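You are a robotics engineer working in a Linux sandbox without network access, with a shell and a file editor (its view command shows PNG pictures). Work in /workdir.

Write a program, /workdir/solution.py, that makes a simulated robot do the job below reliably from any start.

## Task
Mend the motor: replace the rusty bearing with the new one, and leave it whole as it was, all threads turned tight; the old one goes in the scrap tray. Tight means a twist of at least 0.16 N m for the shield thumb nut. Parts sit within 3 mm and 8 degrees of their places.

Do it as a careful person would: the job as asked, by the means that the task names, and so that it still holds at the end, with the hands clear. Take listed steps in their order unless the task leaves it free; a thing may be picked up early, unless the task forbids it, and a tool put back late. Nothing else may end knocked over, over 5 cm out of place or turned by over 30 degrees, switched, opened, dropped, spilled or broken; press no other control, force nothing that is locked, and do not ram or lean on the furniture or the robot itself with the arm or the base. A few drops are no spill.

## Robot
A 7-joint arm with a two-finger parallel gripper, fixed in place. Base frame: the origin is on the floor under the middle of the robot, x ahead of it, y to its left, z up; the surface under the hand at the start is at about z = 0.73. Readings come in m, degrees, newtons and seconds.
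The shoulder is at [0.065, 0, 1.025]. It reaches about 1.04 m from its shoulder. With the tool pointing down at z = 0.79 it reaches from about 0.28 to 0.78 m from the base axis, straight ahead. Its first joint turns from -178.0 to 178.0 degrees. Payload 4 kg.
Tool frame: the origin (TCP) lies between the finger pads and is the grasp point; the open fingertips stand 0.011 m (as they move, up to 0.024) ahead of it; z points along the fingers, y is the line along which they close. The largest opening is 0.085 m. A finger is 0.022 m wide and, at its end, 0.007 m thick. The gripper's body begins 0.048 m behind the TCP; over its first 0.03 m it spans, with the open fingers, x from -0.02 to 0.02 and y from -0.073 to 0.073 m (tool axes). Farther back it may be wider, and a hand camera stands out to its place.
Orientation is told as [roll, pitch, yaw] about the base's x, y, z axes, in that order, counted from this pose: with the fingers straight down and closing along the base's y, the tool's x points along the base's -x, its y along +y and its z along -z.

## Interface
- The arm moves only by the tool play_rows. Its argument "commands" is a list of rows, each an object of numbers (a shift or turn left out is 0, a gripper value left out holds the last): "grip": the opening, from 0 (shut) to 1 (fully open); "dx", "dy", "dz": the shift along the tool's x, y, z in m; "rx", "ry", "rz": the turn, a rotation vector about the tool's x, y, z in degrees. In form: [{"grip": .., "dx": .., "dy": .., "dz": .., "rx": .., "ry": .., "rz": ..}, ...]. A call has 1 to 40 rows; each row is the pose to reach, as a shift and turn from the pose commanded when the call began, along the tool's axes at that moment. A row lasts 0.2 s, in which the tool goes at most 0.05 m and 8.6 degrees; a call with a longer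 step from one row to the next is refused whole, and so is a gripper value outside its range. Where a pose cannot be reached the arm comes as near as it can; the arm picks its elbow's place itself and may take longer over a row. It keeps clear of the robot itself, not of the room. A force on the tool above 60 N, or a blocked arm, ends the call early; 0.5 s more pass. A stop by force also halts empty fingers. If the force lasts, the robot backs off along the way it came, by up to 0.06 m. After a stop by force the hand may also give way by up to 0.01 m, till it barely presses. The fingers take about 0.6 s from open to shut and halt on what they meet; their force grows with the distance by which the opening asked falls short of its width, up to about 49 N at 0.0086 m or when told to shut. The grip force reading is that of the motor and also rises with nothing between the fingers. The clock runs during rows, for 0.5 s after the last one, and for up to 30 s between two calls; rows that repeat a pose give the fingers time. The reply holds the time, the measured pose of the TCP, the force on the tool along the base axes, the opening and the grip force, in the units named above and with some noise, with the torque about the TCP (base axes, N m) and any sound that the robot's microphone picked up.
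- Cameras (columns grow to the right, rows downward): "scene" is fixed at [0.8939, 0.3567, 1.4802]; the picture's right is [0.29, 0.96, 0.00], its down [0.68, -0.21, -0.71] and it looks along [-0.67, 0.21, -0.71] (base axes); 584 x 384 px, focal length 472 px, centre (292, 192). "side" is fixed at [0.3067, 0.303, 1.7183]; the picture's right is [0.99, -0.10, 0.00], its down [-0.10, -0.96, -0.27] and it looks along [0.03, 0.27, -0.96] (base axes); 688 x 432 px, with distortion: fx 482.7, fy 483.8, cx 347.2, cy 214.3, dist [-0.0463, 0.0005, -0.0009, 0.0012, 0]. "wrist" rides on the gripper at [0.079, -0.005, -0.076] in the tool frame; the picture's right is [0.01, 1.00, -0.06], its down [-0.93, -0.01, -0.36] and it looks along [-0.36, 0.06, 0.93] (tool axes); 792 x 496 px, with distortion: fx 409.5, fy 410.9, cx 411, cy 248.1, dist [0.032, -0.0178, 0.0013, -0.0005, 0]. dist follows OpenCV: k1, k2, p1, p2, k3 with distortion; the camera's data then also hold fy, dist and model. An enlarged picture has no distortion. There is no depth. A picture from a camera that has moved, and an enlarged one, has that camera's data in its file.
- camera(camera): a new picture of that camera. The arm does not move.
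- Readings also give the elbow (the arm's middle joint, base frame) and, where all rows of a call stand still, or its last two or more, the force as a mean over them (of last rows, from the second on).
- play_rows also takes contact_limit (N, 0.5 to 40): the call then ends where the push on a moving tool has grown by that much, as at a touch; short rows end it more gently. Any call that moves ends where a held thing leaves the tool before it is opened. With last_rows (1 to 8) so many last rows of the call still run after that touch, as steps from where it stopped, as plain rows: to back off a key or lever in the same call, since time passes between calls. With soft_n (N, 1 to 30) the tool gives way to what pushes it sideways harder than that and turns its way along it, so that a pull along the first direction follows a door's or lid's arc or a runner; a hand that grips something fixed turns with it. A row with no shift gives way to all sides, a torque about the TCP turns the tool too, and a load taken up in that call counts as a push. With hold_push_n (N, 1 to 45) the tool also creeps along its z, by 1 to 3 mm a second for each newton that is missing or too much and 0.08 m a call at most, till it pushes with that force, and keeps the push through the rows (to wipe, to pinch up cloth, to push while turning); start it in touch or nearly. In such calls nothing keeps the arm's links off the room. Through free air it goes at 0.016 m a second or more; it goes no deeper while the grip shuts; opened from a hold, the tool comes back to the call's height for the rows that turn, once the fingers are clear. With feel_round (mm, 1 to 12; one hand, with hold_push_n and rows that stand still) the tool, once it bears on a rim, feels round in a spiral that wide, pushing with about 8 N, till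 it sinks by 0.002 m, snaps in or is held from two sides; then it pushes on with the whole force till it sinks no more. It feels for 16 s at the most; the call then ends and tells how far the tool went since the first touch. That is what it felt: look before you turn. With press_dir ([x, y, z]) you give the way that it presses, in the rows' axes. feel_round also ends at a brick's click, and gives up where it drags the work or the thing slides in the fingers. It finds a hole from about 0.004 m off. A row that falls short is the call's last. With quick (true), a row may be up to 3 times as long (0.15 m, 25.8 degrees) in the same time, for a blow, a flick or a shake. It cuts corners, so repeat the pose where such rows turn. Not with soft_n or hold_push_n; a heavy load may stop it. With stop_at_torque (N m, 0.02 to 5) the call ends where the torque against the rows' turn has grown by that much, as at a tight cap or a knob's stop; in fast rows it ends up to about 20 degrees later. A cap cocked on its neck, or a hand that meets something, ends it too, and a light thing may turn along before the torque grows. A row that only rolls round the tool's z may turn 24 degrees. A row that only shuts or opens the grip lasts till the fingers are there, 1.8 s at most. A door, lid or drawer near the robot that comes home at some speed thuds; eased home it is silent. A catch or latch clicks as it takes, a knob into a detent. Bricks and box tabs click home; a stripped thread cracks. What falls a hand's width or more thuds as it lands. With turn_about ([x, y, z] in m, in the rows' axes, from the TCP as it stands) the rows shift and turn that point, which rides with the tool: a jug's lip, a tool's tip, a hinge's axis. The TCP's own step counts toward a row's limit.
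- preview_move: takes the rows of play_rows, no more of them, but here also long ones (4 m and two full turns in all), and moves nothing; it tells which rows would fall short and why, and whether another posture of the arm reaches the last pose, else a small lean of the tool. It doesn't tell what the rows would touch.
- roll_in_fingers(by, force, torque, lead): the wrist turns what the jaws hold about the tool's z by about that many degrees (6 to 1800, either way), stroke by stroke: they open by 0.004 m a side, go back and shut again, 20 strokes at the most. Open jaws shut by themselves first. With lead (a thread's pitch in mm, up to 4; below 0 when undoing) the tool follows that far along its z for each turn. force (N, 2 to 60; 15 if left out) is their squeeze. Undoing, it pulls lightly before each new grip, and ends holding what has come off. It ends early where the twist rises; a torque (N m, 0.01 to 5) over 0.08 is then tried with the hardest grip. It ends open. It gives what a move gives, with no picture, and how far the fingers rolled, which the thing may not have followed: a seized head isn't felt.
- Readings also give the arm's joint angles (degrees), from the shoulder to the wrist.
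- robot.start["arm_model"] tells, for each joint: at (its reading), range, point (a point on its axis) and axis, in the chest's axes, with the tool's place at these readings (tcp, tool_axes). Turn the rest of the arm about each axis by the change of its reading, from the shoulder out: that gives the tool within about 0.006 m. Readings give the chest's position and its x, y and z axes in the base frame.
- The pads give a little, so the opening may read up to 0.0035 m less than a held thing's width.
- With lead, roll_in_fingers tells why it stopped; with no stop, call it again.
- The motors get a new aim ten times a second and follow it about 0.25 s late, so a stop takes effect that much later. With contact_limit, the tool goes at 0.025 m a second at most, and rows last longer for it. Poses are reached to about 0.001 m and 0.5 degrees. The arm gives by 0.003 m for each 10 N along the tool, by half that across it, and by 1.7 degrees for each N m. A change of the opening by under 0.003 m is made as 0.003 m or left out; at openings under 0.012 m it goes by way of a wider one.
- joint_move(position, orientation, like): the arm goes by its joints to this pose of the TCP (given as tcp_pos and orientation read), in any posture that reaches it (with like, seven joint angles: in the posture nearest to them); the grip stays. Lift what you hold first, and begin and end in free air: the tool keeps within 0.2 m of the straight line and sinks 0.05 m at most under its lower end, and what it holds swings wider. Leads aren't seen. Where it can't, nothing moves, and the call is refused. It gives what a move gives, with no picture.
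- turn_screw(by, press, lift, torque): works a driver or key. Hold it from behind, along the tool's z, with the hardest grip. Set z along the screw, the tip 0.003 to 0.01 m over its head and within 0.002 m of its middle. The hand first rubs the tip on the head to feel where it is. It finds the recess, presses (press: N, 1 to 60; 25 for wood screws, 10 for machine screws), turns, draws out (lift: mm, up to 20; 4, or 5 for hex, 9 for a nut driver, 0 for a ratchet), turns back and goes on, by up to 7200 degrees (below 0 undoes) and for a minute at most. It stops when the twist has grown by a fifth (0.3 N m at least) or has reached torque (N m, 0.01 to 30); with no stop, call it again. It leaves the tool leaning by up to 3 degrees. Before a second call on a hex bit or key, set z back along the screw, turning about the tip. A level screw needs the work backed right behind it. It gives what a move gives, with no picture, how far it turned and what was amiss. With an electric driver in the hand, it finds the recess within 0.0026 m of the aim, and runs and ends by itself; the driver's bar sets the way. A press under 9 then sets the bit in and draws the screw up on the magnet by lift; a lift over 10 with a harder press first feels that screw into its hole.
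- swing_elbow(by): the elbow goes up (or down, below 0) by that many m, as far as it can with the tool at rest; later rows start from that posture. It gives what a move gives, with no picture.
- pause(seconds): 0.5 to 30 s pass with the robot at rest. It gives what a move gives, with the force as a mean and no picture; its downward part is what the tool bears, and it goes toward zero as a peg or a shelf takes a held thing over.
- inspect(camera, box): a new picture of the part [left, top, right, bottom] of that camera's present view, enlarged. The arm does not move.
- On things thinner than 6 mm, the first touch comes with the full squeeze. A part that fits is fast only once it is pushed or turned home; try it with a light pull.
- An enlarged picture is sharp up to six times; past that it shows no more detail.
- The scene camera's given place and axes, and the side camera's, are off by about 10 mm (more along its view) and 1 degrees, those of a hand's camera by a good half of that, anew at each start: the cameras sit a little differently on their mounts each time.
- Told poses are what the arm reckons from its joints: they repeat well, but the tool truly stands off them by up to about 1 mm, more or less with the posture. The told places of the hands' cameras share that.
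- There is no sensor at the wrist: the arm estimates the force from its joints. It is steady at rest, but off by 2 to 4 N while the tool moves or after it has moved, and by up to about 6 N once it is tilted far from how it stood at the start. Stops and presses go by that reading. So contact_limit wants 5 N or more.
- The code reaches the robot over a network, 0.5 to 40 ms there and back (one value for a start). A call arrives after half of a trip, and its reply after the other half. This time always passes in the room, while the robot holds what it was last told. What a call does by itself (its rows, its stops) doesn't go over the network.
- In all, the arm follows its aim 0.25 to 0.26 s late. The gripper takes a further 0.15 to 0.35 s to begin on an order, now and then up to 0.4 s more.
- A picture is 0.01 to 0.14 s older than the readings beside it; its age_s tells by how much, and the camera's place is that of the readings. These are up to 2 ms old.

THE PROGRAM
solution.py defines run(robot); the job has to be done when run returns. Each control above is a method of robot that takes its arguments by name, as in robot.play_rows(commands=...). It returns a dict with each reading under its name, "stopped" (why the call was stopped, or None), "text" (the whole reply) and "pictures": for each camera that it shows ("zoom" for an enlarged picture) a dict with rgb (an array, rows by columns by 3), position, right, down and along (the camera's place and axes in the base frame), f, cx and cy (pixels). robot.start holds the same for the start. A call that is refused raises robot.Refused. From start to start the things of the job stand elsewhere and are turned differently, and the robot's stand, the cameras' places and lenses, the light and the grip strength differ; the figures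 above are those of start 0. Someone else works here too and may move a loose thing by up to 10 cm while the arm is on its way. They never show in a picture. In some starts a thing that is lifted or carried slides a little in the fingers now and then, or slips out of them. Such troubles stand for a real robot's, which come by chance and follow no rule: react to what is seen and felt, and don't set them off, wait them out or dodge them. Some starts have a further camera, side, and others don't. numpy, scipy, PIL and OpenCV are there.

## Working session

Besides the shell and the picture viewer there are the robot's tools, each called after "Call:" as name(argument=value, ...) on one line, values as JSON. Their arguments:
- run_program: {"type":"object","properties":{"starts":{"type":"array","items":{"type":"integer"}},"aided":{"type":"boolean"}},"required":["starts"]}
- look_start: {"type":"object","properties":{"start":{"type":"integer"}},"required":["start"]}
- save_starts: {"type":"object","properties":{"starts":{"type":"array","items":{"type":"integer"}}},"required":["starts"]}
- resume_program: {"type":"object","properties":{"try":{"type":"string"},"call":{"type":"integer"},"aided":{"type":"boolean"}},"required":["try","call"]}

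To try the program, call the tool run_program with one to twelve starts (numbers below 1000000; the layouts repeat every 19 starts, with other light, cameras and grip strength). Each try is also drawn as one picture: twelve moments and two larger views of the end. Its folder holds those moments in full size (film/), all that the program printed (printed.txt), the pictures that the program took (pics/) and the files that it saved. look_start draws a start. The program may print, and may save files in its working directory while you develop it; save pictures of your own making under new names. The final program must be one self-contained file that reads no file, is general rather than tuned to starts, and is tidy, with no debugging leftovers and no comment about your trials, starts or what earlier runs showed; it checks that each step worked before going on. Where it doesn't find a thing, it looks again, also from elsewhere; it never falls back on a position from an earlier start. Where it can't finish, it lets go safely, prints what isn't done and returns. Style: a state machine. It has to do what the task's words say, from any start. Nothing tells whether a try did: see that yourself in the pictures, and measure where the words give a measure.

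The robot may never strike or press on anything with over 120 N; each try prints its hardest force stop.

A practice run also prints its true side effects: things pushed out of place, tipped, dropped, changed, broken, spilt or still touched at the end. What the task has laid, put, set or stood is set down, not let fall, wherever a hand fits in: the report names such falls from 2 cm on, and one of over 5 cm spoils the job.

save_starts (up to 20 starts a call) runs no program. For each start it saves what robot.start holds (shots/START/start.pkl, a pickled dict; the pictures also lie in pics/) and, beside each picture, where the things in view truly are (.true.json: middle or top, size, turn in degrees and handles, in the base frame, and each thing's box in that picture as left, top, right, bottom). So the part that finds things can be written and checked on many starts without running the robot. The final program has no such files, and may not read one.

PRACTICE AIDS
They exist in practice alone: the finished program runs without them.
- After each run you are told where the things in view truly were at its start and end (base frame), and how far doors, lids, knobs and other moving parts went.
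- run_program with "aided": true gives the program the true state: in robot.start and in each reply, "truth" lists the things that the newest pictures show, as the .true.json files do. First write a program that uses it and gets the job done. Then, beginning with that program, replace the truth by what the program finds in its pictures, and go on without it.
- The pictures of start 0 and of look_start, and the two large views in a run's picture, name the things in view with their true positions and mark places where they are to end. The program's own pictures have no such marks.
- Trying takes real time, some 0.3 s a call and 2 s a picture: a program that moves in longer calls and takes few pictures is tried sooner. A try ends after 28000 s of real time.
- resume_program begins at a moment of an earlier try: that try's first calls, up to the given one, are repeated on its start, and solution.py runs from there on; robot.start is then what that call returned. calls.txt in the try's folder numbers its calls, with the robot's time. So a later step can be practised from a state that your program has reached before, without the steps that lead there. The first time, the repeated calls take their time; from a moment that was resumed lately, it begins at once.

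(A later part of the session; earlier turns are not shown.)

```bash
cd /workdir && cat src/c_job.py | sed -n 1,420p
```

```text
# ---------------------------------------------------------------- the job

BENCH_Z = 0.74  # rough height of the work; the true one is measured
BOARD = 0.0115  # thickness of the board that the work stands on
TRAY_RADIUS, TRAY_RIM, TRAY_FLOOR = 0.065, 0.021, 0.004
TRAY_WALLS = repeated(chain((48, -38.5, 0), (48, 38.5, 0), (-48, 38.5, 0), gap=8), 2)[:, :3]  # mm
STROKE, PITCH = 120, 1 * MM  # a wider stroke would swing the knuckles into the shaft
TIGHTENING = 0.3  # N m; much more would turn the whole motor
PRESSING, NUDGING = 50.0, 10.0  # N
CELL = 4 * MM  # of the map of the bench
TRIES, MOST_STEPS = 6, 200
TURNS = np.array(sorted(range(-180, 180, 10), key=abs))
WIDE = (SHIELD, FAN)  # in the hand, these hide the motor from the camera


class Place(Enum):
    MOTOR = auto()
    HAND = auto()
    BENCH = auto()
    TRAY = auto()


class State(Enum):
    FIND_MOTOR = auto()
    CALIBRATE = auto()
    SURVEY = auto()
    CHOOSE = auto()
    TAKE_OFF = auto()
    PARK = auto()
    DISCARD = auto()
    FETCH = auto()
    TURN_UP = auto()
    MOUNT = auto()
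    SECURE = auto()
    INSPECT = auto()
    ALIGN_FAN = auto()
    RECOVER = auto()
    GIVE_UP = auto()
    END = auto()


@dataclass(eq=False)
class Part:
    name: str
    shape: Shape
    x: float = 0.0            # where its seat lies along the motor's x, mm
    warm: bool = False        # in colour
    place: Place = Place.MOTOR
    secured: bool = True      # known to sit home and fast
    astray: bool = False      # it fell or is in the way, and has to be set down anew
    twist: float = 0.0        # its heading on the motor, degrees
    pose: Pose = None         # where it was last known to be
    spot: np.ndarray = None   # where it waits on the bench

    def colour_fits(self, view, pose):
        """The two ranges overlap, since the light may have any cast."""
        low, high = (0.07, 1) if self.warm else (-1, 0.14)
        return self.shape in WIDE or low < warmth(view, pose) < high


@dataclass
class Hold:
    """How a part sits in the hand, in tool axes, and how the camera saw it when it was gripped."""
    foot: np.ndarray
    axes: np.ndarray
    seen: tuple = None
    true: bool = True  # it has not slid far enough to want a new grip


class Repair:
    """Each state is the method of its name, and returns the next state."""

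    def __init__(self, robot):
        self.robot, self.arm = robot, Arm(robot)
        self.old = Part("rusty bearing", BEARING, warm=True)
        self.new = Part("new bearing", BEARING, place=Place.BENCH, secured=False)
        self.shield, self.fan, self.cap = Part("shield", SHIELD), Part("fan", FAN), Part("cap", CAP)
        self.nuts = [Part("first nut", NUT, -STUD_X, warm=True), Part("second nut", NUT, STUD_X, warm=True)]
        self.stack = [self.new, self.shield, *self.nuts, self.fan, self.cap]
        self.part = self.hold = self.motor = self.tray = self.cells = self.room = None
        self.setbacks = Counter()

    def run(self):
        state, steps = State.FIND_MOTOR, 0
        while state is not State.END:
            steps += 1
            if steps > MOST_STEPS:
                state = State.GIVE_UP
            try:
                state = getattr(self, state.name.lower())()
            except (Setback, self.robot.Refused, ValueError, LookupError) as trouble:
                print(f"{state.name}, {self.part.name if self.part else 'motor'}: {trouble}")
                self.setbacks[state, self.part] += 1
                if state is State.GIVE_UP:
                    return
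                state = State.RECOVER if self.setbacks[state, self.part] < TRIES else State.GIVE_UP

    # ------------------------------------------------------------ states

    def find_motor(self):
        """Looks down on one likely place after another till the wrist camera sees the fan."""
        self.arm.grip(FULL_OPENING)
        self.arm.rise(BENCH_Z + 0.29)
        roll = math.copysign(110, self.arm.joints[6])
        for place in self.likely_places():
            axes = hand_axes(place, azimuth(place) + roll, standoff=0.22)
            self.arm.glide(place - 0.22 * axes[:, 2], axes)
            fan = recognise(self.arm.view(), FAN, Pose(place), 0.22,
                            sizes=np.geomspace(0.8, 1.25, 9), size=0.05)
            if fan:
                self.motor = Pose(at_height(fan.at, BENCH_Z), fan.yaw, fan.size)
                return State.CALIBRATE
        raise Setback("it is not to be seen")

    def calibrate(self):
        """Solves the motor's pose and size and the camera's mount from views and one touch."""
        arm, motor, views = self.arm, self.motor, []
        crown = joined(self.seated(FAN), self.seated(CAP))
        side = math.copysign(1, wrap(heading_of(arm.axes) - azimuth(motor.at)))
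        for height, roll, aside in ((0.26, 110, 0.08), (0.21, 110, -0.06), (0.21, 20, 0),
                                    (0.26, -70, 0.08), (0.22, -70, -0.07), (0.195, -70, 0)):
            heading = azimuth(motor.at) + side * roll
            at = at_height(motor.at, BENCH_Z + height) + spin(heading) @ [0, aside, 0]
            arm.glide(at, hand_axes(at, heading))
            view = arm.view()
            fan = recognise(view, FAN, replace(motor, at=motor.point([0, 0, FAN.seat])), 0.04,
                            sizes=np.geomspace(0.8, 1.25, 9), size=0.05)
            if not fan:
                raise Setback("it went out of sight")
            views.append((arm.close_up(view, joined(crown, PLATE), motor), fan))
        motor = triangulate(views, motor)
        views = [view for view, _ in views]
        motor = fit(views, crown, motor, 3 * MM, z=0.01, yaw=5, size=0.05, mount=True)
        yaws = azimuth(motor.at) + np.arange(-105, 75, 0.5)
        yaw = max(yaws, key=lambda a: sum(v.support(PLATE, replace(motor, yaw=a)) for v in views))
        self.fan.twist = wrap(motor.yaw - yaw, FAN.period)
        edges = joined(moved(crown, yaw=self.fan.twist), PLATE)
        self.motor = fit(views, edges, replace(motor, yaw=yaw), 2 * MM,
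                         z=0.01, yaw=2, size=0.02, mount=True)
        arm.grip(CAP.straddle * self.mm)
        self.hover(self.motor.at, BENCH_Z + 0.19 - self.floor)
        if not arm.feel(-0.075 * UP, 2 * MM):
            raise Setback("the cap is not where it was seen")
        top = arm.at[2] - fingertip(arm.width)
        arm.rise(BENCH_Z + 0.19)
        error = top - self.motor.point([0, 0, MOTOR_HEIGHT])[2]
        for view in views:
            view.correct(view.error + np.r_[error * UP @ views[-1].told_axes, 0, 0, 0])
        summit = fit(views, moved(edges, [0, 0, -MOTOR_HEIGHT]),
                     replace(self.motor, at=at_height(self.motor.at, top)), 2 * MM,
                     yaw=2, size=0.02, mount=True)
        self.motor = replace(summit, at=summit.point([0, 0, -MOTOR_HEIGHT]))
        if min(view.support(edges, self.motor) for view in views) < 0.4:
            raise Setback("its pictures do not agree")
        arm.camera_error = views[0].error
        return State.CHOOSE

    def survey(self):
        """Sees where the loose things stand now, and finds bare bench for the parts still to come off."""
        arm, bare = self.arm, False
        arm.grip(FULL_OPENING)
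        for x in (-200, 265):
            middle = self.motor.point([x, 0, 0])
            self.hover(middle, 0.26)
            view = arm.view()
            colours, valid, self.cells = view.from_above(self.motor.at, 0.5, CELL)
            shares = tint(cv2.GaussianBlur(colours, (0, 0), 0.7))
            usual = np.median(shares[valid & (abs(apart(self.cells, self.motor.at) - 0.15) < 0.04)], axis=0)
            bare = bare | valid & (np.linalg.norm(shares - usual, axis=-1) < 0.03)
            self.tray = find_tray(view, middle + TRAY_RIM * UP) or self.tray
            for part in (p for p in self.stack if p.place is Place.BENCH):
                place, radius = (part.pose.at, 0.12) if part.pose else (middle, 0.25)
                if apart(place, middle) < 0.25:
                    part.pose = self.spot_on_bench(view, part, place, radius) or part.pose
        if self.room is None:
            bare |= apart(self.cells, self.motor.at) < MOTOR_RADIUS * self.mm
            labels, _ = ndimage.label(ndimage.median_filter(bare, 3))
            bare = labels == labels[len(bare) // 2, len(bare) // 2]
            self.room = CELL * (ndimage.distance_transform_edt(bare) - ndimage.distance_transform_edt(~bare))
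        if not self.tray:
            self.locate_tray()
        if not self.new.pose and not self.locate(self.new):
            raise Setback("the new bearing is not to be seen")
        waiting = [p for p in (self.fan, self.shield, self.cap, *self.nuts) if p.place is Place.MOTOR]
        for part in waiting:
            part.spot = None
        for part in waiting:
            part.spot = self.free_spot(part)
        return State.TAKE_OFF

    def choose(self):
        """Strips the motor from the top till the old bearing is scrapped, then builds it up."""
        if self.strays():
            self.part = min(self.strays(), key=lambda p: self.setbacks[State.FETCH, p])
            return State.FETCH
        if self.old.place is not Place.TRAY:
            self.part = next((p for p in reversed(self.stack) if p.place is Place.MOTOR), self.old)
            if self.part is not self.old:
                return State.SURVEY
            return State.TAKE_OFF if self.part.place is Place.MOTOR else State.FETCH
        self.part = next((p for p in self.stack if not p.secured), None)
        if not self.part:
            return State.INSPECT
        if self.part.place is not Place.MOTOR:
            return State.FETCH
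        return State.TAKE_OFF if self.setbacks[State.SECURE, self.part] == 2 else State.SECURE

    def take_off(self):
        part, shape = self.part, self.part.shape
        self.arm.grip(self.opening(shape))
        self.locate_motor()
        part.pose = self.seat(part)
        if not part.secured:
            self.feel_for(part)
            self.arm.shift(5 * MM * UP)
            self.arm.grip(self.opening(shape))
        part.secured = False
        if shape is NUT:
            self.unscrew(part)
        else:
            leaning_out = (azimuth(self.motor.at), 25)  # so the shoulder has strength left to pull
            self.grasp(part, *(leaning_out if shape is CAP else (self.motor.yaw, 0)))
            self.measure_hold()
            free = self.motor.point([0, 0, SHAFT_TOP + 1])[2] + self.hold.foot[2]
            if not self.slide(free):
                raise Setback("it does not come off")
        part.place = Place.HAND
        self.arm.rise(self.clear_height())
        self.check_grip()
        return self.onward(State.PARK)

    def park(self):
        part = self.part
        if part.spot is None:
            part.spot = self.free_spot(part)
        pose = Pose(part.spot, self.motor.yaw + part.twist, self.motor.size)
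        headings = self.motor.yaw + 70 * max(self.setbacks[State.PARK, part] - 1, 0) + TURNS
        ways = {heading: self.hand_for(pose, heading) for heading in headings}
        if not self.set_down(pose, self.roomiest(part, ways)):
            self.room = np.minimum(self.room, apart(self.cells, part.spot) - 0.03)
            part.spot = None
            raise Setback("it does not come to stand")
        self.arm.rise(self.floor + 0.1)
        if not self.spot_on_bench(self.arm.view(), part, part.pose.at, 0.02):
            raise Setback("it does not stand where it was put")
        return State.CHOOSE

    def discard(self):
        self.locate_tray()
        bearing = azimuth(self.tray.at)
        if not self.set_down(Pose(at_height(self.tray.at, self.floor + TRAY_FLOOR), 0, self.motor.size),
                             bearing + wrap(self.tray.yaw + 90 - bearing, 180)):
            raise Setback("it does not come to lie in the tray")
        if not self.is_scrapped():
            raise Setback("it does not show in the tray")
        return State.CHOOSE

    def fetch(self):
        part = self.part
        self.arm.grip(self.opening(part.shape))
        if part is self.old and self.is_scrapped():
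            return State.CHOOSE
        if part.shape in WIDE and not part.astray:
            self.locate_motor()
        fan_on, failures = self.fan.place is Place.MOTOR, self.setbacks[State.FETCH, part]
        if (fan_on and part.astray and failures > 2) or not self.locate(part):
            if fan_on:  # the blades may hide or cover it
                part.astray, self.part = True, self.fan
                return State.SURVEY
            if failures == 2:  # it may lie under the fan on the bench
                part.pose = replace(part.pose, at=self.fan.pose.at)
                self.make_room(part)
            raise Setback("it is not to be seen")
        self.grasp(part, *self.best_grip(part))
        part.astray |= not part.pose.upright()
        if not part.astray:
            self.measure_hold()
        if not self.hold.true:
            raise Setback("it is not where it was seen")
        part.place = Place.HAND
        self.arm.rise(self.clear_height())
        self.check_grip()
        return self.onward(State.PARK if part.astray else State.MOUNT)

    def turn_up(self):
        """Sets a fallen part down with the hand tipped far over, which gives it a quarter turn."""
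        arm, part = self.arm, self.part
        costs = {heading: self.spot_costs(part, fingers_down(heading, 60))
                 + self.spot_costs(part, fingers_down(heading, -10)) for heading in range(0, 360, 30)}
        heading = min(costs, key=lambda h: costs[h].min())
        spot, axes = self.cheapest(costs[heading]), fingers_down(heading, 60)
        at = spot + 0.012 * UP - 0.02 * axes[:, 2]
        self.travel(at + 0.04 * UP, axes)
        if abs(arm.touch_down(at[2])) > LEEWAY:
            raise Setback("it does not come to stand")
        part.pose, part.place, self.hold = Pose(spot, 0, self.motor.size), Place.BENCH, None
        arm.grip(self.opening(part.shape))
        arm.rise(self.clear_height())
        return State.CHOOSE

    def mount(self):
        """Lowers the part over its shaft or stud, trying round about where it catches."""
        arm, part, shape = self.arm, self.part, self.part.shape
        if shape not in WIDE:
            self.locate_motor()
        seat = self.seat(part)
        pin = STUD_TOP if shape is NUT else SHAFT_TOP
        slack = 1.8 * MM if shape is BEARING else 3 * MM
        heading = self.motor.yaw + (STROKE / 2 if shape is NUT else 0)
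        goal = replace(seat, at=self.motor.point([part.x, 0, shape.perch]))
        at = self.bring_over(goal, heading, (pin - shape.perch) * self.mm + 0.015)
        if not self.hold.true:
            raise Setback("it has slid in the fingers")
        arm.snapped = False
        for offset in self.offsets():
            if offset.any():
                arm.shift(2 * MM * UP)
                arm.shift(at_height(at + offset, arm.aim[2]) - arm.aim)
            high = arm.touch_down(at[2])
            self.check_grip()
            if high < slack:
                break
        if high >= slack or high < -5 * MM and shape is not BEARING:
            raise Setback("it does not go on")
        if shape is BEARING:
            self.slide(at[2] + (shape.seat - shape.perch) * self.mm + MM)
        arm.grip(self.opening(shape))
        part.place, part.pose, part.spot, self.hold = Place.MOTOR, goal, None, None
        return State.SECURE

    def secure(self):
        """Screws or presses the part home, and proves that by the height of its top."""
        part, shape = self.part, self.part.shape
        if shape is NUT:
            self.screw_on(part)
            self.tighten(part)
        high = self.feel_for(part)
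        if shape in (BEARING, CAP):
            high -= self.arm.press(PRESSING)
        elif shape in WIDE and high > MM:
            high -= self.arm.press(NUDGING)
        self.arm.rise(self.clear_height())
        if not -1.5 * MM < high < (0.6 * MM if shape is CAP and not self.arm.snapped else 1.5 * MM):
            raise Setback("it does not sit home")
        part.secured = True
        return State.CHOOSE

    def inspect(self):
        self.arm.grip(FULL_OPENING)
        if not self.is_scrapped():
            raise Setback("the rusty bearing does not show in the tray")
        self.locate_motor()
        if abs(self.fan_drift()) > 4:
            return State.ALIGN_FAN
        self.hover(self.motor.at, 0.25)
        print("The motor is mended.")
        return State.END

    def align_fan(self):
        """Turns the fan, which spins freely on its shaft, back to the heading that it had."""
        self.part = fan = self.fan
        fan.pose = replace(self.seat(fan), yaw=fan.pose.yaw)
        self.arm.grip(self.opening(FAN))
        self.grasp(fan, self.motor.yaw, 0)
        self.arm.twirl([(0, self.fan_drift() * f, None) for f in np.linspace(0.1, 1, 10)])
        self.hold = None
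        self.arm.grip(self.opening(FAN))
        self.arm.rise(self.clear_height())
        return State.INSPECT

    def recover(self):
        """Gets the hand clear. A part still held is set down; a lost one is looked for."""
        if not self.arm.camera_error.any():
            return State.FIND_MOTOR
        arm, part = self.arm, self.part or self.old
        arm.relax()
        if part.place is Place.HAND and self.hold and self.is_gripped():
            arm.get_clear(self.clear_height())
            return self.onward(State.PARK)
        self.hold = None
        arm.grip(self.opening(part.shape))
        arm.get_clear(self.clear_height())
        if part.place is Place.HAND:
            self.lose(part)
            if part.shape in (BEARING, CAP) and apart(arm.at, self.motor.at) < 0.01:
                part.place, part.astray = Place.MOTOR, False  # the shaft may have caught it
        elif part.place is Place.MOTOR and not part.secured:
            with suppress(Setback):
                self.locate_motor()
        return State.CHOOSE

    def give_up(self):
        """Tells what is left to do, sets down what the hand holds and gets clear."""
        undone = [f"the {p.name} is not in place" for p in self.stack if not p.secured]
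        if self.old.place is not Place.TRAY:
            undone.append("the rusty bearing is not in the tray")
        print("Not done:", "; ".join(undone) or "the last check")
        self.recover()
        if self.hold:
            self.hover(self.free_spot(self.part))
            self.arm.touch_down(self.floor + self.hold.foot[2])
            self.arm.grip(self.opening(self.part.shape))
            self.arm.rise(self.clear_height())
        return State.END

    def onward(self, usual):
        """The state that deals with the part in the hand."""
        if not self.part.pose.upright():
            return State.TURN_UP
        return State.DISCARD if self.part is self.old else usual

    # ------------------------------------------------------------ the model of the bench

    @property
    def mm(self):
        """A millimetre of the shapes, in m."""
        return MM * self.motor.size
```

```bash
cd /workdir && cat src/c_job.py | sed -n 420,942p
```

```text
    @property
    def floor(self):
        return self.motor.at[2]

    @staticmethod
    def seated(shape, twist=0.0):
        return moved(joined(shape.face, shape.detail), [0, 0, shape.seat], twist)

    def seat(self, part):
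        return Pose(self.motor.point([part.x, 0, part.shape.seat]),
                    self.motor.yaw + part.twist, self.motor.size)

    def fan_drift(self):
        """How far the fan has spun since it was mounted; the motor's heading is read from its blades."""
        return wrap(self.seat(self.fan).yaw - self.fan.pose.yaw, FAN.period)

    def opening(self, shape):
        return shape.waist * self.mm + 0.012

    def strays(self):
        return [p for p in (*self.stack, self.old) if p.astray]

    def lose(self, part):
        """Notes that a part has fallen somewhere under the hand."""
        part.place, part.astray, part.spot = Place.BENCH, True, None
        part.pose = Pose(at_height(self.arm.at, self.floor), part.pose.yaw, self.motor.size)

    def make_room(self, part):
        """Frees all spots and marks the loose parts close to this one to be moved; True if any are."""
        close = [p for p in self.stack if p is not part and p.place is Place.BENCH and not p.astray
                 and apart(p.pose.at, part.pose.at) < (p.shape.radius + part.shape.radius + 22) * self.mm]
        for other in self.stack:
            other.astray, other.spot = other.astray or other in close, None
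        return bool(close)

    def motor_shape(self):
        """How the motor looks from above with the parts that are on it now."""
        top = self.seated(CAP) if self.cap.place is Place.MOTOR else SHAFT
        for part in (self.fan, self.shield):
            if part.place is Place.MOTOR:
                return replace(part.shape, face=moved(part.shape.face, [0, 0, part.shape.seat], part.twist),
                               detail=joined(PLATE, top, moved(part.shape.detail, [0, 0, part.shape.seat])))
        return replace(SHIELD, face=HOUSING, detail=joined(PLATE, top, STUDS))

    def obstacles(self, but):
        """Everything on the bench, or due to stand there, but one part: (foot, radius, height).

        For a part that has fallen among them, motor and tray are given more exactly.
        """
        exact = but.astray and but.place is Place.BENCH
        pillars = [(x, y, 40, 5) for x in (-52, 52) for y in (-34, 34)]
        if exact:
            pillars += [(0, 0, 47, 61), (0, 0, 6, SHAFT_TOP)]
            pillars += [(0, 0, 21, 76)] * (self.shield.place is Place.MOTOR)
            pillars += [(0, 0, FAN.radius, 97), (0, 0, 19, 114)] * (self.fan.place is Place.MOTOR)
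            pillars += [(nut.x, 0, 11, 77 if nut.place is Place.MOTOR else 68) for nut in self.nuts]
        else:
            pillars += [(0, 0, FAN.radius, MOTOR_HEIGHT)]
        things = [(self.motor.point([x, y, 0]), r * self.mm, h * self.mm) for x, y, r, h in pillars]
        if self.tray and exact:
            things += [(at, 4 * MM, TRAY_RIM) for at in self.tray.point(TRAY_WALLS)]
        elif self.tray:
            things.append((self.tray.at, TRAY_RADIUS, TRAY_RIM))
        for part in (*self.stack, self.old):
            at = part.pose.at if part.place in (Place.BENCH, Place.TRAY) and part.pose else part.spot
            if part is not but and at is not None:
                things.append((at, part.shape.radius * self.mm, part.shape.height * self.mm))
        return things

    def hand_room(self, part, at, axes):
        """The least gap between other things and the hand at this pose, opened for the part."""
        half, lowest = self.opening(part.shape) / 2, min(at[..., 2].min() - 0.024 - self.floor, 0.01)
        things = [thing for thing in self.obstacles(part) if thing[2] > lowest]
        pieces = [(0, half + 0.005, 0.01, 0.012), (0, half + 0.02, -0.024, 0.016),
                  (0, 0.055, -0.053, 0.02), (0.079, 0.025, -0.073, 0.025),
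                  (0, 0, -0.12, 0.04), (0, 0, -0.2, 0.05), (0, 0, -0.3, 0.06)]
        balls = [(at + axes @ [x, side, z], girth) for x, y, z, girth in pieces for side in {-y, y}]
        return np.min([np.maximum(apart(ball, foot) - radius, ball[..., 2] - self.floor - height) - girth
                       for ball, girth in balls for foot, radius, height in things], axis=0)

    def room_at(self, points):
        """How far the points lie inside the bare part of the bench."""
        index = np.clip(np.round((points - self.cells[0, 0]) / CELL), 0, len(self.room) - 1).astype(int)
        return self.room[index[..., 1], index[..., 0]]

    def spot_costs(self, part, axes):
        """How ill each cell suits for setting the part down with the hand in these axes."""
        radius, along = part.shape.radius * self.mm, axes[:, 2]
        at = self.cells + part.shape.tips * self.mm * UP - 0.023 * along
        gaps = [apart(self.cells, foot) - r - radius for foot, r, _ in self.obstacles(part)]
        gaps += [self.room - max(radius / 2, 0.02), self.room_at(at - 0.1 * along) + 0.05,
                 self.hand_room(part, at, axes)]
        unsure = [p.pose.at for p in self.strays() if p is not part]  # these get five times the berth
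        gaps += [(apart(self.cells, place) - radius) / 5 for place in unsure]
        carrying = 1 if part.shape in WIDE or part.astray else 4  # a small part that falls may roll far
        cost = (carrying * apart(self.cells, self.motor.at) + 0.5 * apart(self.cells, SHOULDER)
                - 50 * np.minimum(np.min(gaps, axis=0), 0.018))
        wrist = (at - HAND_LENGTH * along - SHOULDER)[..., :2]
        span = np.linalg.norm(wrist, axis=-1)
        handy = (span > 0.33 + 0.1 * math.hypot(*along[:2])) & (abs(wrist @ along[:2]) < 0.35 * span)
        return np.where(handy & in_reach(self.cells + 0.14 * UP, along), cost, np.inf)

    def cheapest(self, costs):
        return self.cells[np.unravel_index(costs.argmin(), costs.shape)]

    def free_spot(self, part):
        """The bare place nearest to motor and robot that has room for the part and the hand."""
        return self.cheapest(self.spot_costs(part, fingers_down(self.motor.yaw)))

    def roomiest(self, part, ways):
        """The first key of ways whose hand pose has enough room, or else the most."""
        def merit(way):
            at, axes = ways[way]
            if abs(wrap(heading_of(axes) - azimuth(at))) > 165:
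                return -math.inf
            room = min(self.hand_room(part, at, axes), 0.015)
            for side in (-1, 1):
                finger = at + axes @ [0, side * (self.opening(part.shape) / 2 + 0.005), 0.023]
                if finger[2] < self.floor - 3 * MM:
                    room = min(room, -self.room_at(finger) - 0.012)
            return room - 0.05 * abs(axes[2, 1]) - 0.006 * list(ways).index(way) / len(ways)

        return max(ways, key=merit)

    def grip_pose(self, part, heading, pitch):
        """The hand's pose for gripping a part, whichever way up it lies."""
        shape, axis = part.shape, part.pose.axes()[:, 2]
        lean = math.hypot(*axis[:2])
        if part.pose.upright():
            tips = part.pose.point([0, 0, shape.tips + 9 * lean])
        else:
            drop = abs(axis[2]) * shape.height / 2 + lean * shape.radius - shape.tips
            middle = part.pose.point([0, 0, shape.height / 2])
            tips = middle + at_height(axis * shape.height / 3, -drop) * self.mm
        axes = hand_axes(tips + 0.07 * UP, heading, pitch)
        return tips - axes[:, 2] * fingertip(shape.waist * self.mm) + 0.011 * abs(axes[2, 0]) * UP, axes

    def best_grip(self, part):
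        """The heading and pitch at which a part on the bench is gripped best; retries vary them."""
        shape, axis = part.shape, part.pose.axes()[:, 2]
        retries = max(self.setbacks[State.FETCH, part] - 1, 0)
        if math.hypot(*axis[:2]) * shape.radius > 7:
            headings = math.degrees(math.atan2(axis[1], axis[0])) + np.array([0, -16, 16, 180])
        elif shape.period:
            turned = wrap(part.pose.yaw - part.twist - self.motor.yaw, shape.period)
            headings = self.motor.yaw + turned + TURNS
        else:
            headings = self.motor.yaw + 70 * retries + TURNS
        pitches = (0,) if axis[2] > 0.3 else (-20, -10, 0)
        if part.astray and retries:
            pitches += (-20, 20)
        return self.roomiest(part, {(heading, pitch): self.grip_pose(part, heading, pitch)
                                    for heading in headings for pitch in pitches})

    # ------------------------------------------------------------ looking

    def likely_places(self):
        """Where the fixed cameras show a fan or are aimed, then places all round the robot."""
        level = BENCH_Z + FAN.seat * MM
        views = [View(self.robot.camera(camera=name)["pictures"][name])
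                 for name in ("side", "scene") if name in self.robot.start["pictures"]]
        aims = [Pose(view.onto_level(view.at + view.axes[:, 2], level)) for view in views]
        fans = [recognise(view, FAN, aim, 0.4, sizes=(0.94, 1, 1.06), size=0.05)
                for view, aim in zip(views, aims)]
        places = [at_height(pose.at, level) for pose in fans + aims if pose]
        places += [at_height(SHOULDER, level) + spin(azimuth(self.arm.at) + side) @ [0.5, 0, 0]
                   for side in (0, 30, -30, 60, -60)]
        return [place for place in places if 0.3 < apart(place, SHOULDER) < 0.75]

    def lookouts(self, last):
        """Places to look for a thing: where it was last, round that, then round the motor."""
        places = [] if last is None else [at_height(last.at, self.floor)]
        places += [places[0] + spin(a) @ [0.09, 0, 0] for a in range(0, 360, 90) if last]
        places += [self.motor.point([x, y, 0]) for x, y in
                   ((330, -90), (330, 90), (0, 110), (-260, 90), (-260, -90), (0, -110))]
        for index, place in enumerate(places):
            if 0.3 < apart(place, SHOULDER) < 0.88:
                self.hover(place, 0.28 if index else 0.22)
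                yield self.arm.view(), place

    def locate_motor(self):
        shape = self.motor_shape()
        edges = joined(shape.face, shape.detail)
        for heading in (0, 0, 60, -60):
            self.hover(self.motor.at, turned=heading)
            view = self.arm.view()
            pose = recognise(view, shape, self.motor, 0.12)
            if pose:
                pose = fit([self.arm.close_up(view, edges, pose)], edges, pose, 1.5 * MM, yaw=3)
                shifted, self.motor = apart(pose.at, self.motor.at), pose
                if shifted < 0.01:
                    return
        raise Setback("the motor is not to be seen")

    def locate_tray(self):
        for view, place in self.lookouts(self.tray):
            tray = find_tray(view, place + TRAY_RIM * UP)
            if tray:
                self.tray = tray
                return view
        raise Setback("the tray is not to be seen")

    def is_scrapped(self):
        """Looks whether the old bearing lies in the tray, and notes it."""
        view = self.locate_tray()
        guess = Pose(at_height(self.tray.at, self.floor + TRAY_FLOOR), 0, self.motor.size)
        pose = recognise(view, BEARING, guess, 0.045, z=0.01)
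        if pose:
            self.old.place, self.old.pose, self.old.astray = Place.TRAY, pose, False
        return bool(pose)

    def taken(self, view, part):
        """The circles of the bench that other things fill, as the camera sees them."""
        tops = [(p.pose.point([0, 0, p.shape.height / 2]), p.shape.radius) for p in (*self.stack, self.old)
                if p is not part and p.pose and p.place in (Place.BENCH, Place.TRAY) and not p.astray]
        tops += [(self.motor.point([x, 0, z]), r) for x, z, r in
                 ((0, 10, 50), (0, 60, 45), (0, 120, 20), (STUD_X, 70, 16), (-STUD_X, 70, 16))]
        return [(view.onto_level(top, self.floor + 0.01), r * self.mm) for top, r in tops]

    def spot_on_bench(self, view, part, place, radius, mistaken=()):
        """The pose of a part that stands upright within radius of the place, or None."""
        guess = Pose(at_height(place, self.floor), part.pose.yaw if part.pose else 0, self.motor.size)
        return recognise(view, part.shape, guess, radius, [*self.taken(view, part), *mistaken],
                         z=0.005, tilt=0.1 * part.astray)

    def sightings(self, view, part, place, mistaken):
        """Tries in turn whether a part stands on the bench, lies on the motor or has fallen over."""
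        shape, motor = part.shape, self.motor
        yield self.spot_on_bench(view, part, place, 0.16, mistaken)
        top = BLADES_Z if self.fan.place is Place.MOTOR else NUT.seat
        on_top = replace(motor, at=motor.point([0, 0, top]))
        if shape.barrels:
            alike = [self.seat(nut) for nut in self.nuts if nut.place is Place.MOTOR or shape is CAP]
            alike = mistaken + [(pose.at, 0.015) for pose in alike]
            if part.astray:
                yield recognise(view, shape, on_top, 0.08, [(motor.at, 0.015), *alike], z=0.01)
            yield self.spot_fallen(view, part, place, 0.16, mistaken + self.taken(view, part))
            if part.astray and shape is NUT:
                yield self.spot_fallen(view, part, on_top.at, 0.07, alike)
        else:
            if part.astray:
                yield recognise_askew(view, shape, on_top, 0.07, mistaken)
            yield recognise_askew(view, shape, replace(motor, at=place), 0.16, mistaken)

    def spot_fallen(self, view, part, place, radius, taken):
        """Enlarges the small lumps round a place; the pose of the one most like the part, or None."""
        lumps = find_lumps(view, place + 0.01 * UP, radius, taken)
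        guesses = [Pose(at - 0.01 * UP, 0, self.motor.size) for at in lumps if self.room_at(at) > -0.07]
        guesses = [guess for guess in guesses if part.colour_fits(view, guess)][:3]
        matches = [attitude(self.arm.close_up(view, CAP.face, guess), part.shape, guess) for guess in guesses]
        matches = [(support, pose) for support, pose in matches
                   if not covered(pose.point([0, 0, part.shape.height / 2]), taken)]
        return max([(0.42, None), *matches], key=itemgetter(0))[1]

    def locate(self, part):
        """Looks for a loose part; True once the hand stands close above it."""
        last, mistaken = part.pose, []
        for view, place in self.lookouts(last):
            poses = self.sightings(view, part, place, mistaken)
            pose = next((pose for pose in poses if pose and part.colour_fits(view, pose)), None)
            if pose:
                part.pose = pose
                part.pose = self.examine(part) or last
                if part.pose is not last:
                    return True
                mistaken.append((pose.at, 0.012))
        return False

    def examine(self, part):
        """Goes close above a part and measures its pose; None if it proves not to be there."""
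        arm, shape = self.arm, part.shape
        edges, yaw = joined(shape.face, shape.detail), 3 * bool(shape.period)
        guess, (heading, pitch) = part.pose, self.best_grip(part)
        if shape.barrels:
            foot = guess.point([0, 0, shape.height / 2]) - shape.height / 2 * self.mm * UP
            guess = replace(guess, at=foot, tilt=(0, 0))
        room = self.hand_room(part, *self.grip_pose(part, heading, pitch))
        failures = self.setbacks[State.FETCH, part]
        if room < 0 and failures and self.make_room(part):
            raise Setback("other parts leave no room for the fingers")
        if room < -0.012:
            return None
        if part.astray and failures % 2:  # something may have hidden it from that side
            heading -= math.copysign(45, wrap(heading - azimuth(guess.at)))
        near = guess.point([0, 0, shape.height]) + 0.055 * UP
        while self.hand_room(part, near, hand_axes(near, heading)) < 3 * MM:
            near = near + 0.01 * UP
        self.hover(at_height(near, self.floor), turned=heading - self.motor.yaw)
        arm.glide(near, hand_axes(near, heading), contact_limit=2 * TOUCH)
        view = arm.view()
        pose = recognise(view, shape, guess, 0.02, z=0.01, tilt=0.1 * part.astray)
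        view = arm.close_up(view, edges, pose or guess)
        if shape.barrels:
            support, fallen = attitude(view, shape, pose or guess)
            if support < 0.5 or not part.colour_fits(view, fallen):
                return None
            if not fallen.upright():
                return fit([view], outline_from(view, shape, fallen), fallen, MM, z=0.01, tilt=0.05)
        if not pose or not part.colour_fits(view, pose):
            return None
        pose = fit([view], edges, pose, MM, z=0.01, yaw=yaw, tilt=0.1 * part.astray)
        matches, height = [(view.support(edges, pose) - 0.1, pose)], shape.height * self.mm
        for level in (self.floor, self.floor - BOARD):
            foot = view.onto_level(pose.point([0, 0, shape.height]), level + height) - height * UP
            standing = fit([view], edges, Pose(foot, pose.yaw, pose.size), MM, yaw=yaw)
            matches.append((view.support(edges, standing), standing))
        return max(matches, key=itemgetter(0))[1]

    def held_pose(self):
        axes = self.arm.axes @ self.hold.axes
        tilt = np.cross(UP, axes[:, 2])
        level = turn(-tilt) @ axes
        return Pose(self.arm.at + self.arm.axes @ self.hold.foot,
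                    math.degrees(math.atan2(level[1, 0], level[0, 0])), self.motor.size, tuple(tilt[:2]))

    def measure_hold(self):
        """Compares the held part with how it looked before, and follows any slide in the fingers."""
        arm, hold, shape = self.arm, self.hold, self.part.shape
        edges = joined(shape.face, shape.detail)
        pose = self.held_pose()
        view = arm.close_up(arm.view(), edges, pose)
        pose = fit([view], edges, pose, 2.5 * MM, xy=0.003, z=0.003, yaw=3 * bool(shape.period), tilt=0.1)
        seen = ((pose.at - arm.at) @ arm.axes, arm.axes.T @ pose.axes())
        if view.support(edges, pose) < 0.5:
            hold.true = False
            return False
        if not hold.seen:
            hold.seen, hold.true = seen, abs(seen[0][0] - hold.foot[0]) < 2.5 * MM
        shift, tipped = seen[0] - hold.seen[0], seen[1] @ hold.seen[1].T
        slide = max(np.linalg.norm(shift), 0.04 * Rotation.from_matrix(tipped).magnitude())
        if slide > MM:
            self.hold = Hold(hold.foot + shift, tipped @ hold.axes, seen, hold.true and slide < 4 * MM)
        return slide > MM

    # ------------------------------------------------------------ handling

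    def clear_height(self):
        """The TCP's height at which fingers and load pass over the motor."""
        hanging = max(0.024, self.hold.foot[2] if self.hold else 0)
        return self.floor + MOTOR_HEIGHT * self.mm + 0.025 + hanging

    def travel(self, at, axes):
        """Goes to a pose over everything that stands on the bench."""
        arm, clear = self.arm, self.clear_height()
        if apart(arm.aim, at) > 0.02:
            arm.rise(clear)
            if at[2] < clear - MM:
                over = at_height(at, clear)
                arm.glide(over, axes if in_reach(over, axes[:, 2]) else hand_axes(over, heading_of(axes)))
        arm.glide(at, axes)

    def hover(self, place, height=0.0, turned=0.0):
        """Points the hand at a place on the bench from at least that height."""
        height = max(height, self.clear_height() - self.floor)
        axes = hand_axes(place, self.motor.yaw + turned, standoff=1.05 * height)
        self.travel(place + axes[:, 2] * height / axes[2, 2], axes)

    def grasp(self, part, heading, pitch):
        arm, (at, axes) = self.arm, self.grip_pose(part, heading, pitch)
        if abs(wrap(heading - heading_of(arm.axes))) > 25:
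            arm.rise(self.clear_height())
            self.travel(at + 0.05 * UP, axes)
        arm.glide(at_height(at, arm.aim[2]), axes)
        if arm.feel(at - arm.aim) and arm.at[2] > at[2] + (7 if part.astray else 2) * MM:
            raise Setback("the fingers met something on their way down")
        arm.grip(0)
        foot, held = (part.pose.at - arm.at) @ arm.axes, axes.T @ part.pose.axes()
        squared = turn(np.cross(held[:, 2], held[:, 2] * [1, 0, 1]))  # by the pads, as they close
        self.hold = Hold(foot * [1, 0, 1], squared @ held)
        self.check_grip()

    def is_gripped(self):
        return self.arm.squeeze > 5 and -4 * MM < self.arm.width - self.part.shape.waist * self.mm < 3 * MM

    def check_grip(self):
        if not self.is_gripped():
            raise Setback("it is not in the fingers")

    def hand_for(self, pose, heading):
        """The tool's pose that puts the held part at the pose, with this heading if the part's is free."""
        axes = pose.axes() @ self.hold.axes.T
        if self.part.astray or not self.part.shape.period:
            axes = spin(heading - heading_of(axes)) @ axes
        top = pose.at - axes @ self.hold.foot + 0.03 * UP
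        if not in_reach(top, axes[:, 2]):
            axes = hand_axes(top, heading_of(axes))
        return pose.at - axes @ self.hold.foot, axes

    def bring_over(self, pose, heading, gap):
        """Carries the held part to gap above the pose; gives the TCP's place for the pose itself."""
        for _ in range(3):
            at, axes = self.hand_for(pose, heading)
            self.travel(at + gap * UP, axes)
            self.check_grip()
            if not self.measure_hold():
                break
        return at

    def set_down(self, pose, heading):
        """Lowers the held part till it stands, and lets go; False if it meets something else."""
        high = self.arm.touch_down(self.bring_over(pose, heading, 0.06)[2])
        self.check_grip()
        if abs(high) > LEEWAY:
            return False
        self.part.pose, self.part.place, self.part.astray, self.hold = pose, Place.BENCH, False, None
        self.arm.grip(self.opening(self.part.shape))
        return True

    def slide(self, z):
        """Works the gripped part along the shaft till the TCP is at z; False if it sticks.

        A bearing is twisted to and fro on the way, which takes most of the friction away.
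        """
        arm, stalls = self.arm, 0
        way = math.copysign(1, z - arm.at[2])
        while way * (z - arm.at[2]) > 0 and stalls < 5:
            before = arm.at[2]
            lead = way * (8 + 3 * stalls) * MM + before - arm.aim[2]
            if self.part.shape is BEARING:
                swings = (20, 40, 20, 0, -20, -40, -20, 0)
                arm.twirl([(lead * i / len(swings), swing, None) for i, swing in enumerate(swings, 1)])
            else:
                arm.shift(lead * UP, 5 * MM)
            self.check_grip()
            stalls = stalls + 1 if way * (arm.at[2] - before) < MM else 0
        if abs(arm.at[2] - arm.aim[2]) > 2 * MM:
            arm.relax()
        return stalls < 5

    def feel_for(self, part):
        """Sets the fingertips on a mounted part; tells how far its top is above where it belongs."""
        arm, shape, seat = self.arm, part.shape, self.seat(part)
        width = shape.straddle * self.mm
        at = seat.point([0, 0, shape.height]) + fingertip(width) * UP
        above = max(arm.aim[2] + (shape.height - shape.tips) * self.mm, at[2]) + 0.008
        arm.rise(above)
        arm.grip(width)
        self.travel(at_height(at, above), hand_axes(at, self.motor.yaw))
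        high = arm.touch_down(at[2])
        if high < -3 * MM:
            self.lose(part)
            raise Setback("it is not on the motor")
        part.pose = replace(seat, at=seat.at + high * UP)
        return high

    @staticmethod
    def offsets():
        yield np.zeros(3)
        for radius, count in ((0.8 * MM, 6), (1.7 * MM, 10)):
            for index in range(count):
                yield spin(360 * index / count) @ [radius, 0, 0]

    # ------------------------------------------------------------ the nuts

    def strokes(self, count, way, firm=False):
        """Turns the nut between the open fingers: way is 1 for on, -1 for off.

        Unless it is firm, the grip is so light that it slips once the nut is tight.
        """
        opened = NUT.waist * self.mm + 8 * MM
        squeeze = 0 if firm else NUT.waist * self.mm - 3 * MM
        parts = np.linspace(0, 1, 6)
        there = [(-way * PITCH * STROKE / 360 * f, way * STROKE * f) for f in parts]
        stroke = [(*step, squeeze) for step in there] + [(*step, opened) for step in there[::-1]]
        for done in range(0, count, 3):
            self.arm.twirl(stroke * min(3, count - done))

    def reach_for_nut(self, nut, tips, heading):
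        arm = self.arm
        at = self.motor.point([nut.x, 0, tips]) + fingertip(NUT.waist * self.mm) * UP
        arm.rise(at[2] + 0.025)
        arm.grip(self.opening(NUT))
        self.travel(at + 0.025 * UP, hand_axes(at, heading))
        if arm.feel(at - arm.aim):
            raise Setback("the fingers met something on their way down")

    def unscrew(self, nut):
        arm = self.arm
        self.reach_for_nut(nut, 71, self.motor.yaw - STROKE / 2)
        for count in (18, 2, 2, 6, 12):
            self.strokes(2, -1, firm=True)
            self.strokes(count, -1)
            arm.grip(0)
            arm.twirl([(PITCH * f / 3, -STROKE * f, None) for f in np.linspace(0.2, 1, 5)])
            self.check_grip()
            start = arm.at[2]
            arm.shift(3 * MM * UP, MM)
            if arm.at[2] - start > 1.8 * MM:
                self.hold = Hold((3.2 * self.mm + fingertip(arm.width)) * UP, arm.aim_axes.T)
                self.measure_hold()
                return arm.shift(0.012 * UP, 4 * MM)
            arm.shift(-(3 * MM + PITCH / 3) * UP)
            arm.grip(self.opening(NUT))
            arm.twirl([(0, STROKE * f, None) for f in np.linspace(0.2, 1, 5)])
        raise Setback("it does not come off")

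    def screw_on(self, nut):
        """Runs the nut down till it stands about a turn above its seat."""
        for _ in range(4):
            turns = self.feel_for(nut) / PITCH
            if turns < 2.2:
                return
            self.reach_for_nut(nut, 71, self.motor.yaw + STROKE / 2)
            self.strokes(int((turns - 1.2) * 360 / STROKE), 1)
        raise Setback("it does not run down its thread")

    def tighten(self, nut):
        """Turns the nut on till the wrist has felt the tightening torque twice at the same place."""
        felt = False
        for force in [20] * 8 + [35] * 4:
            self.reach_for_nut(nut, 69, self.motor.yaw + STROKE / 2)
            reply = self.robot.roll_in_fingers(by=STROKE - 10, force=force, torque=TIGHTENING,
                                               lead=PITCH / MM)
            felt_before, felt = felt, "torque asked" in self.arm.read(reply)
            self.arm.lose_aim()
            if felt_before and felt and abs(reply["fingers rolled"]) < 30:
                return
        raise Setback("it does not come tight")


def run(robot):
    Repair(robot).run()
```

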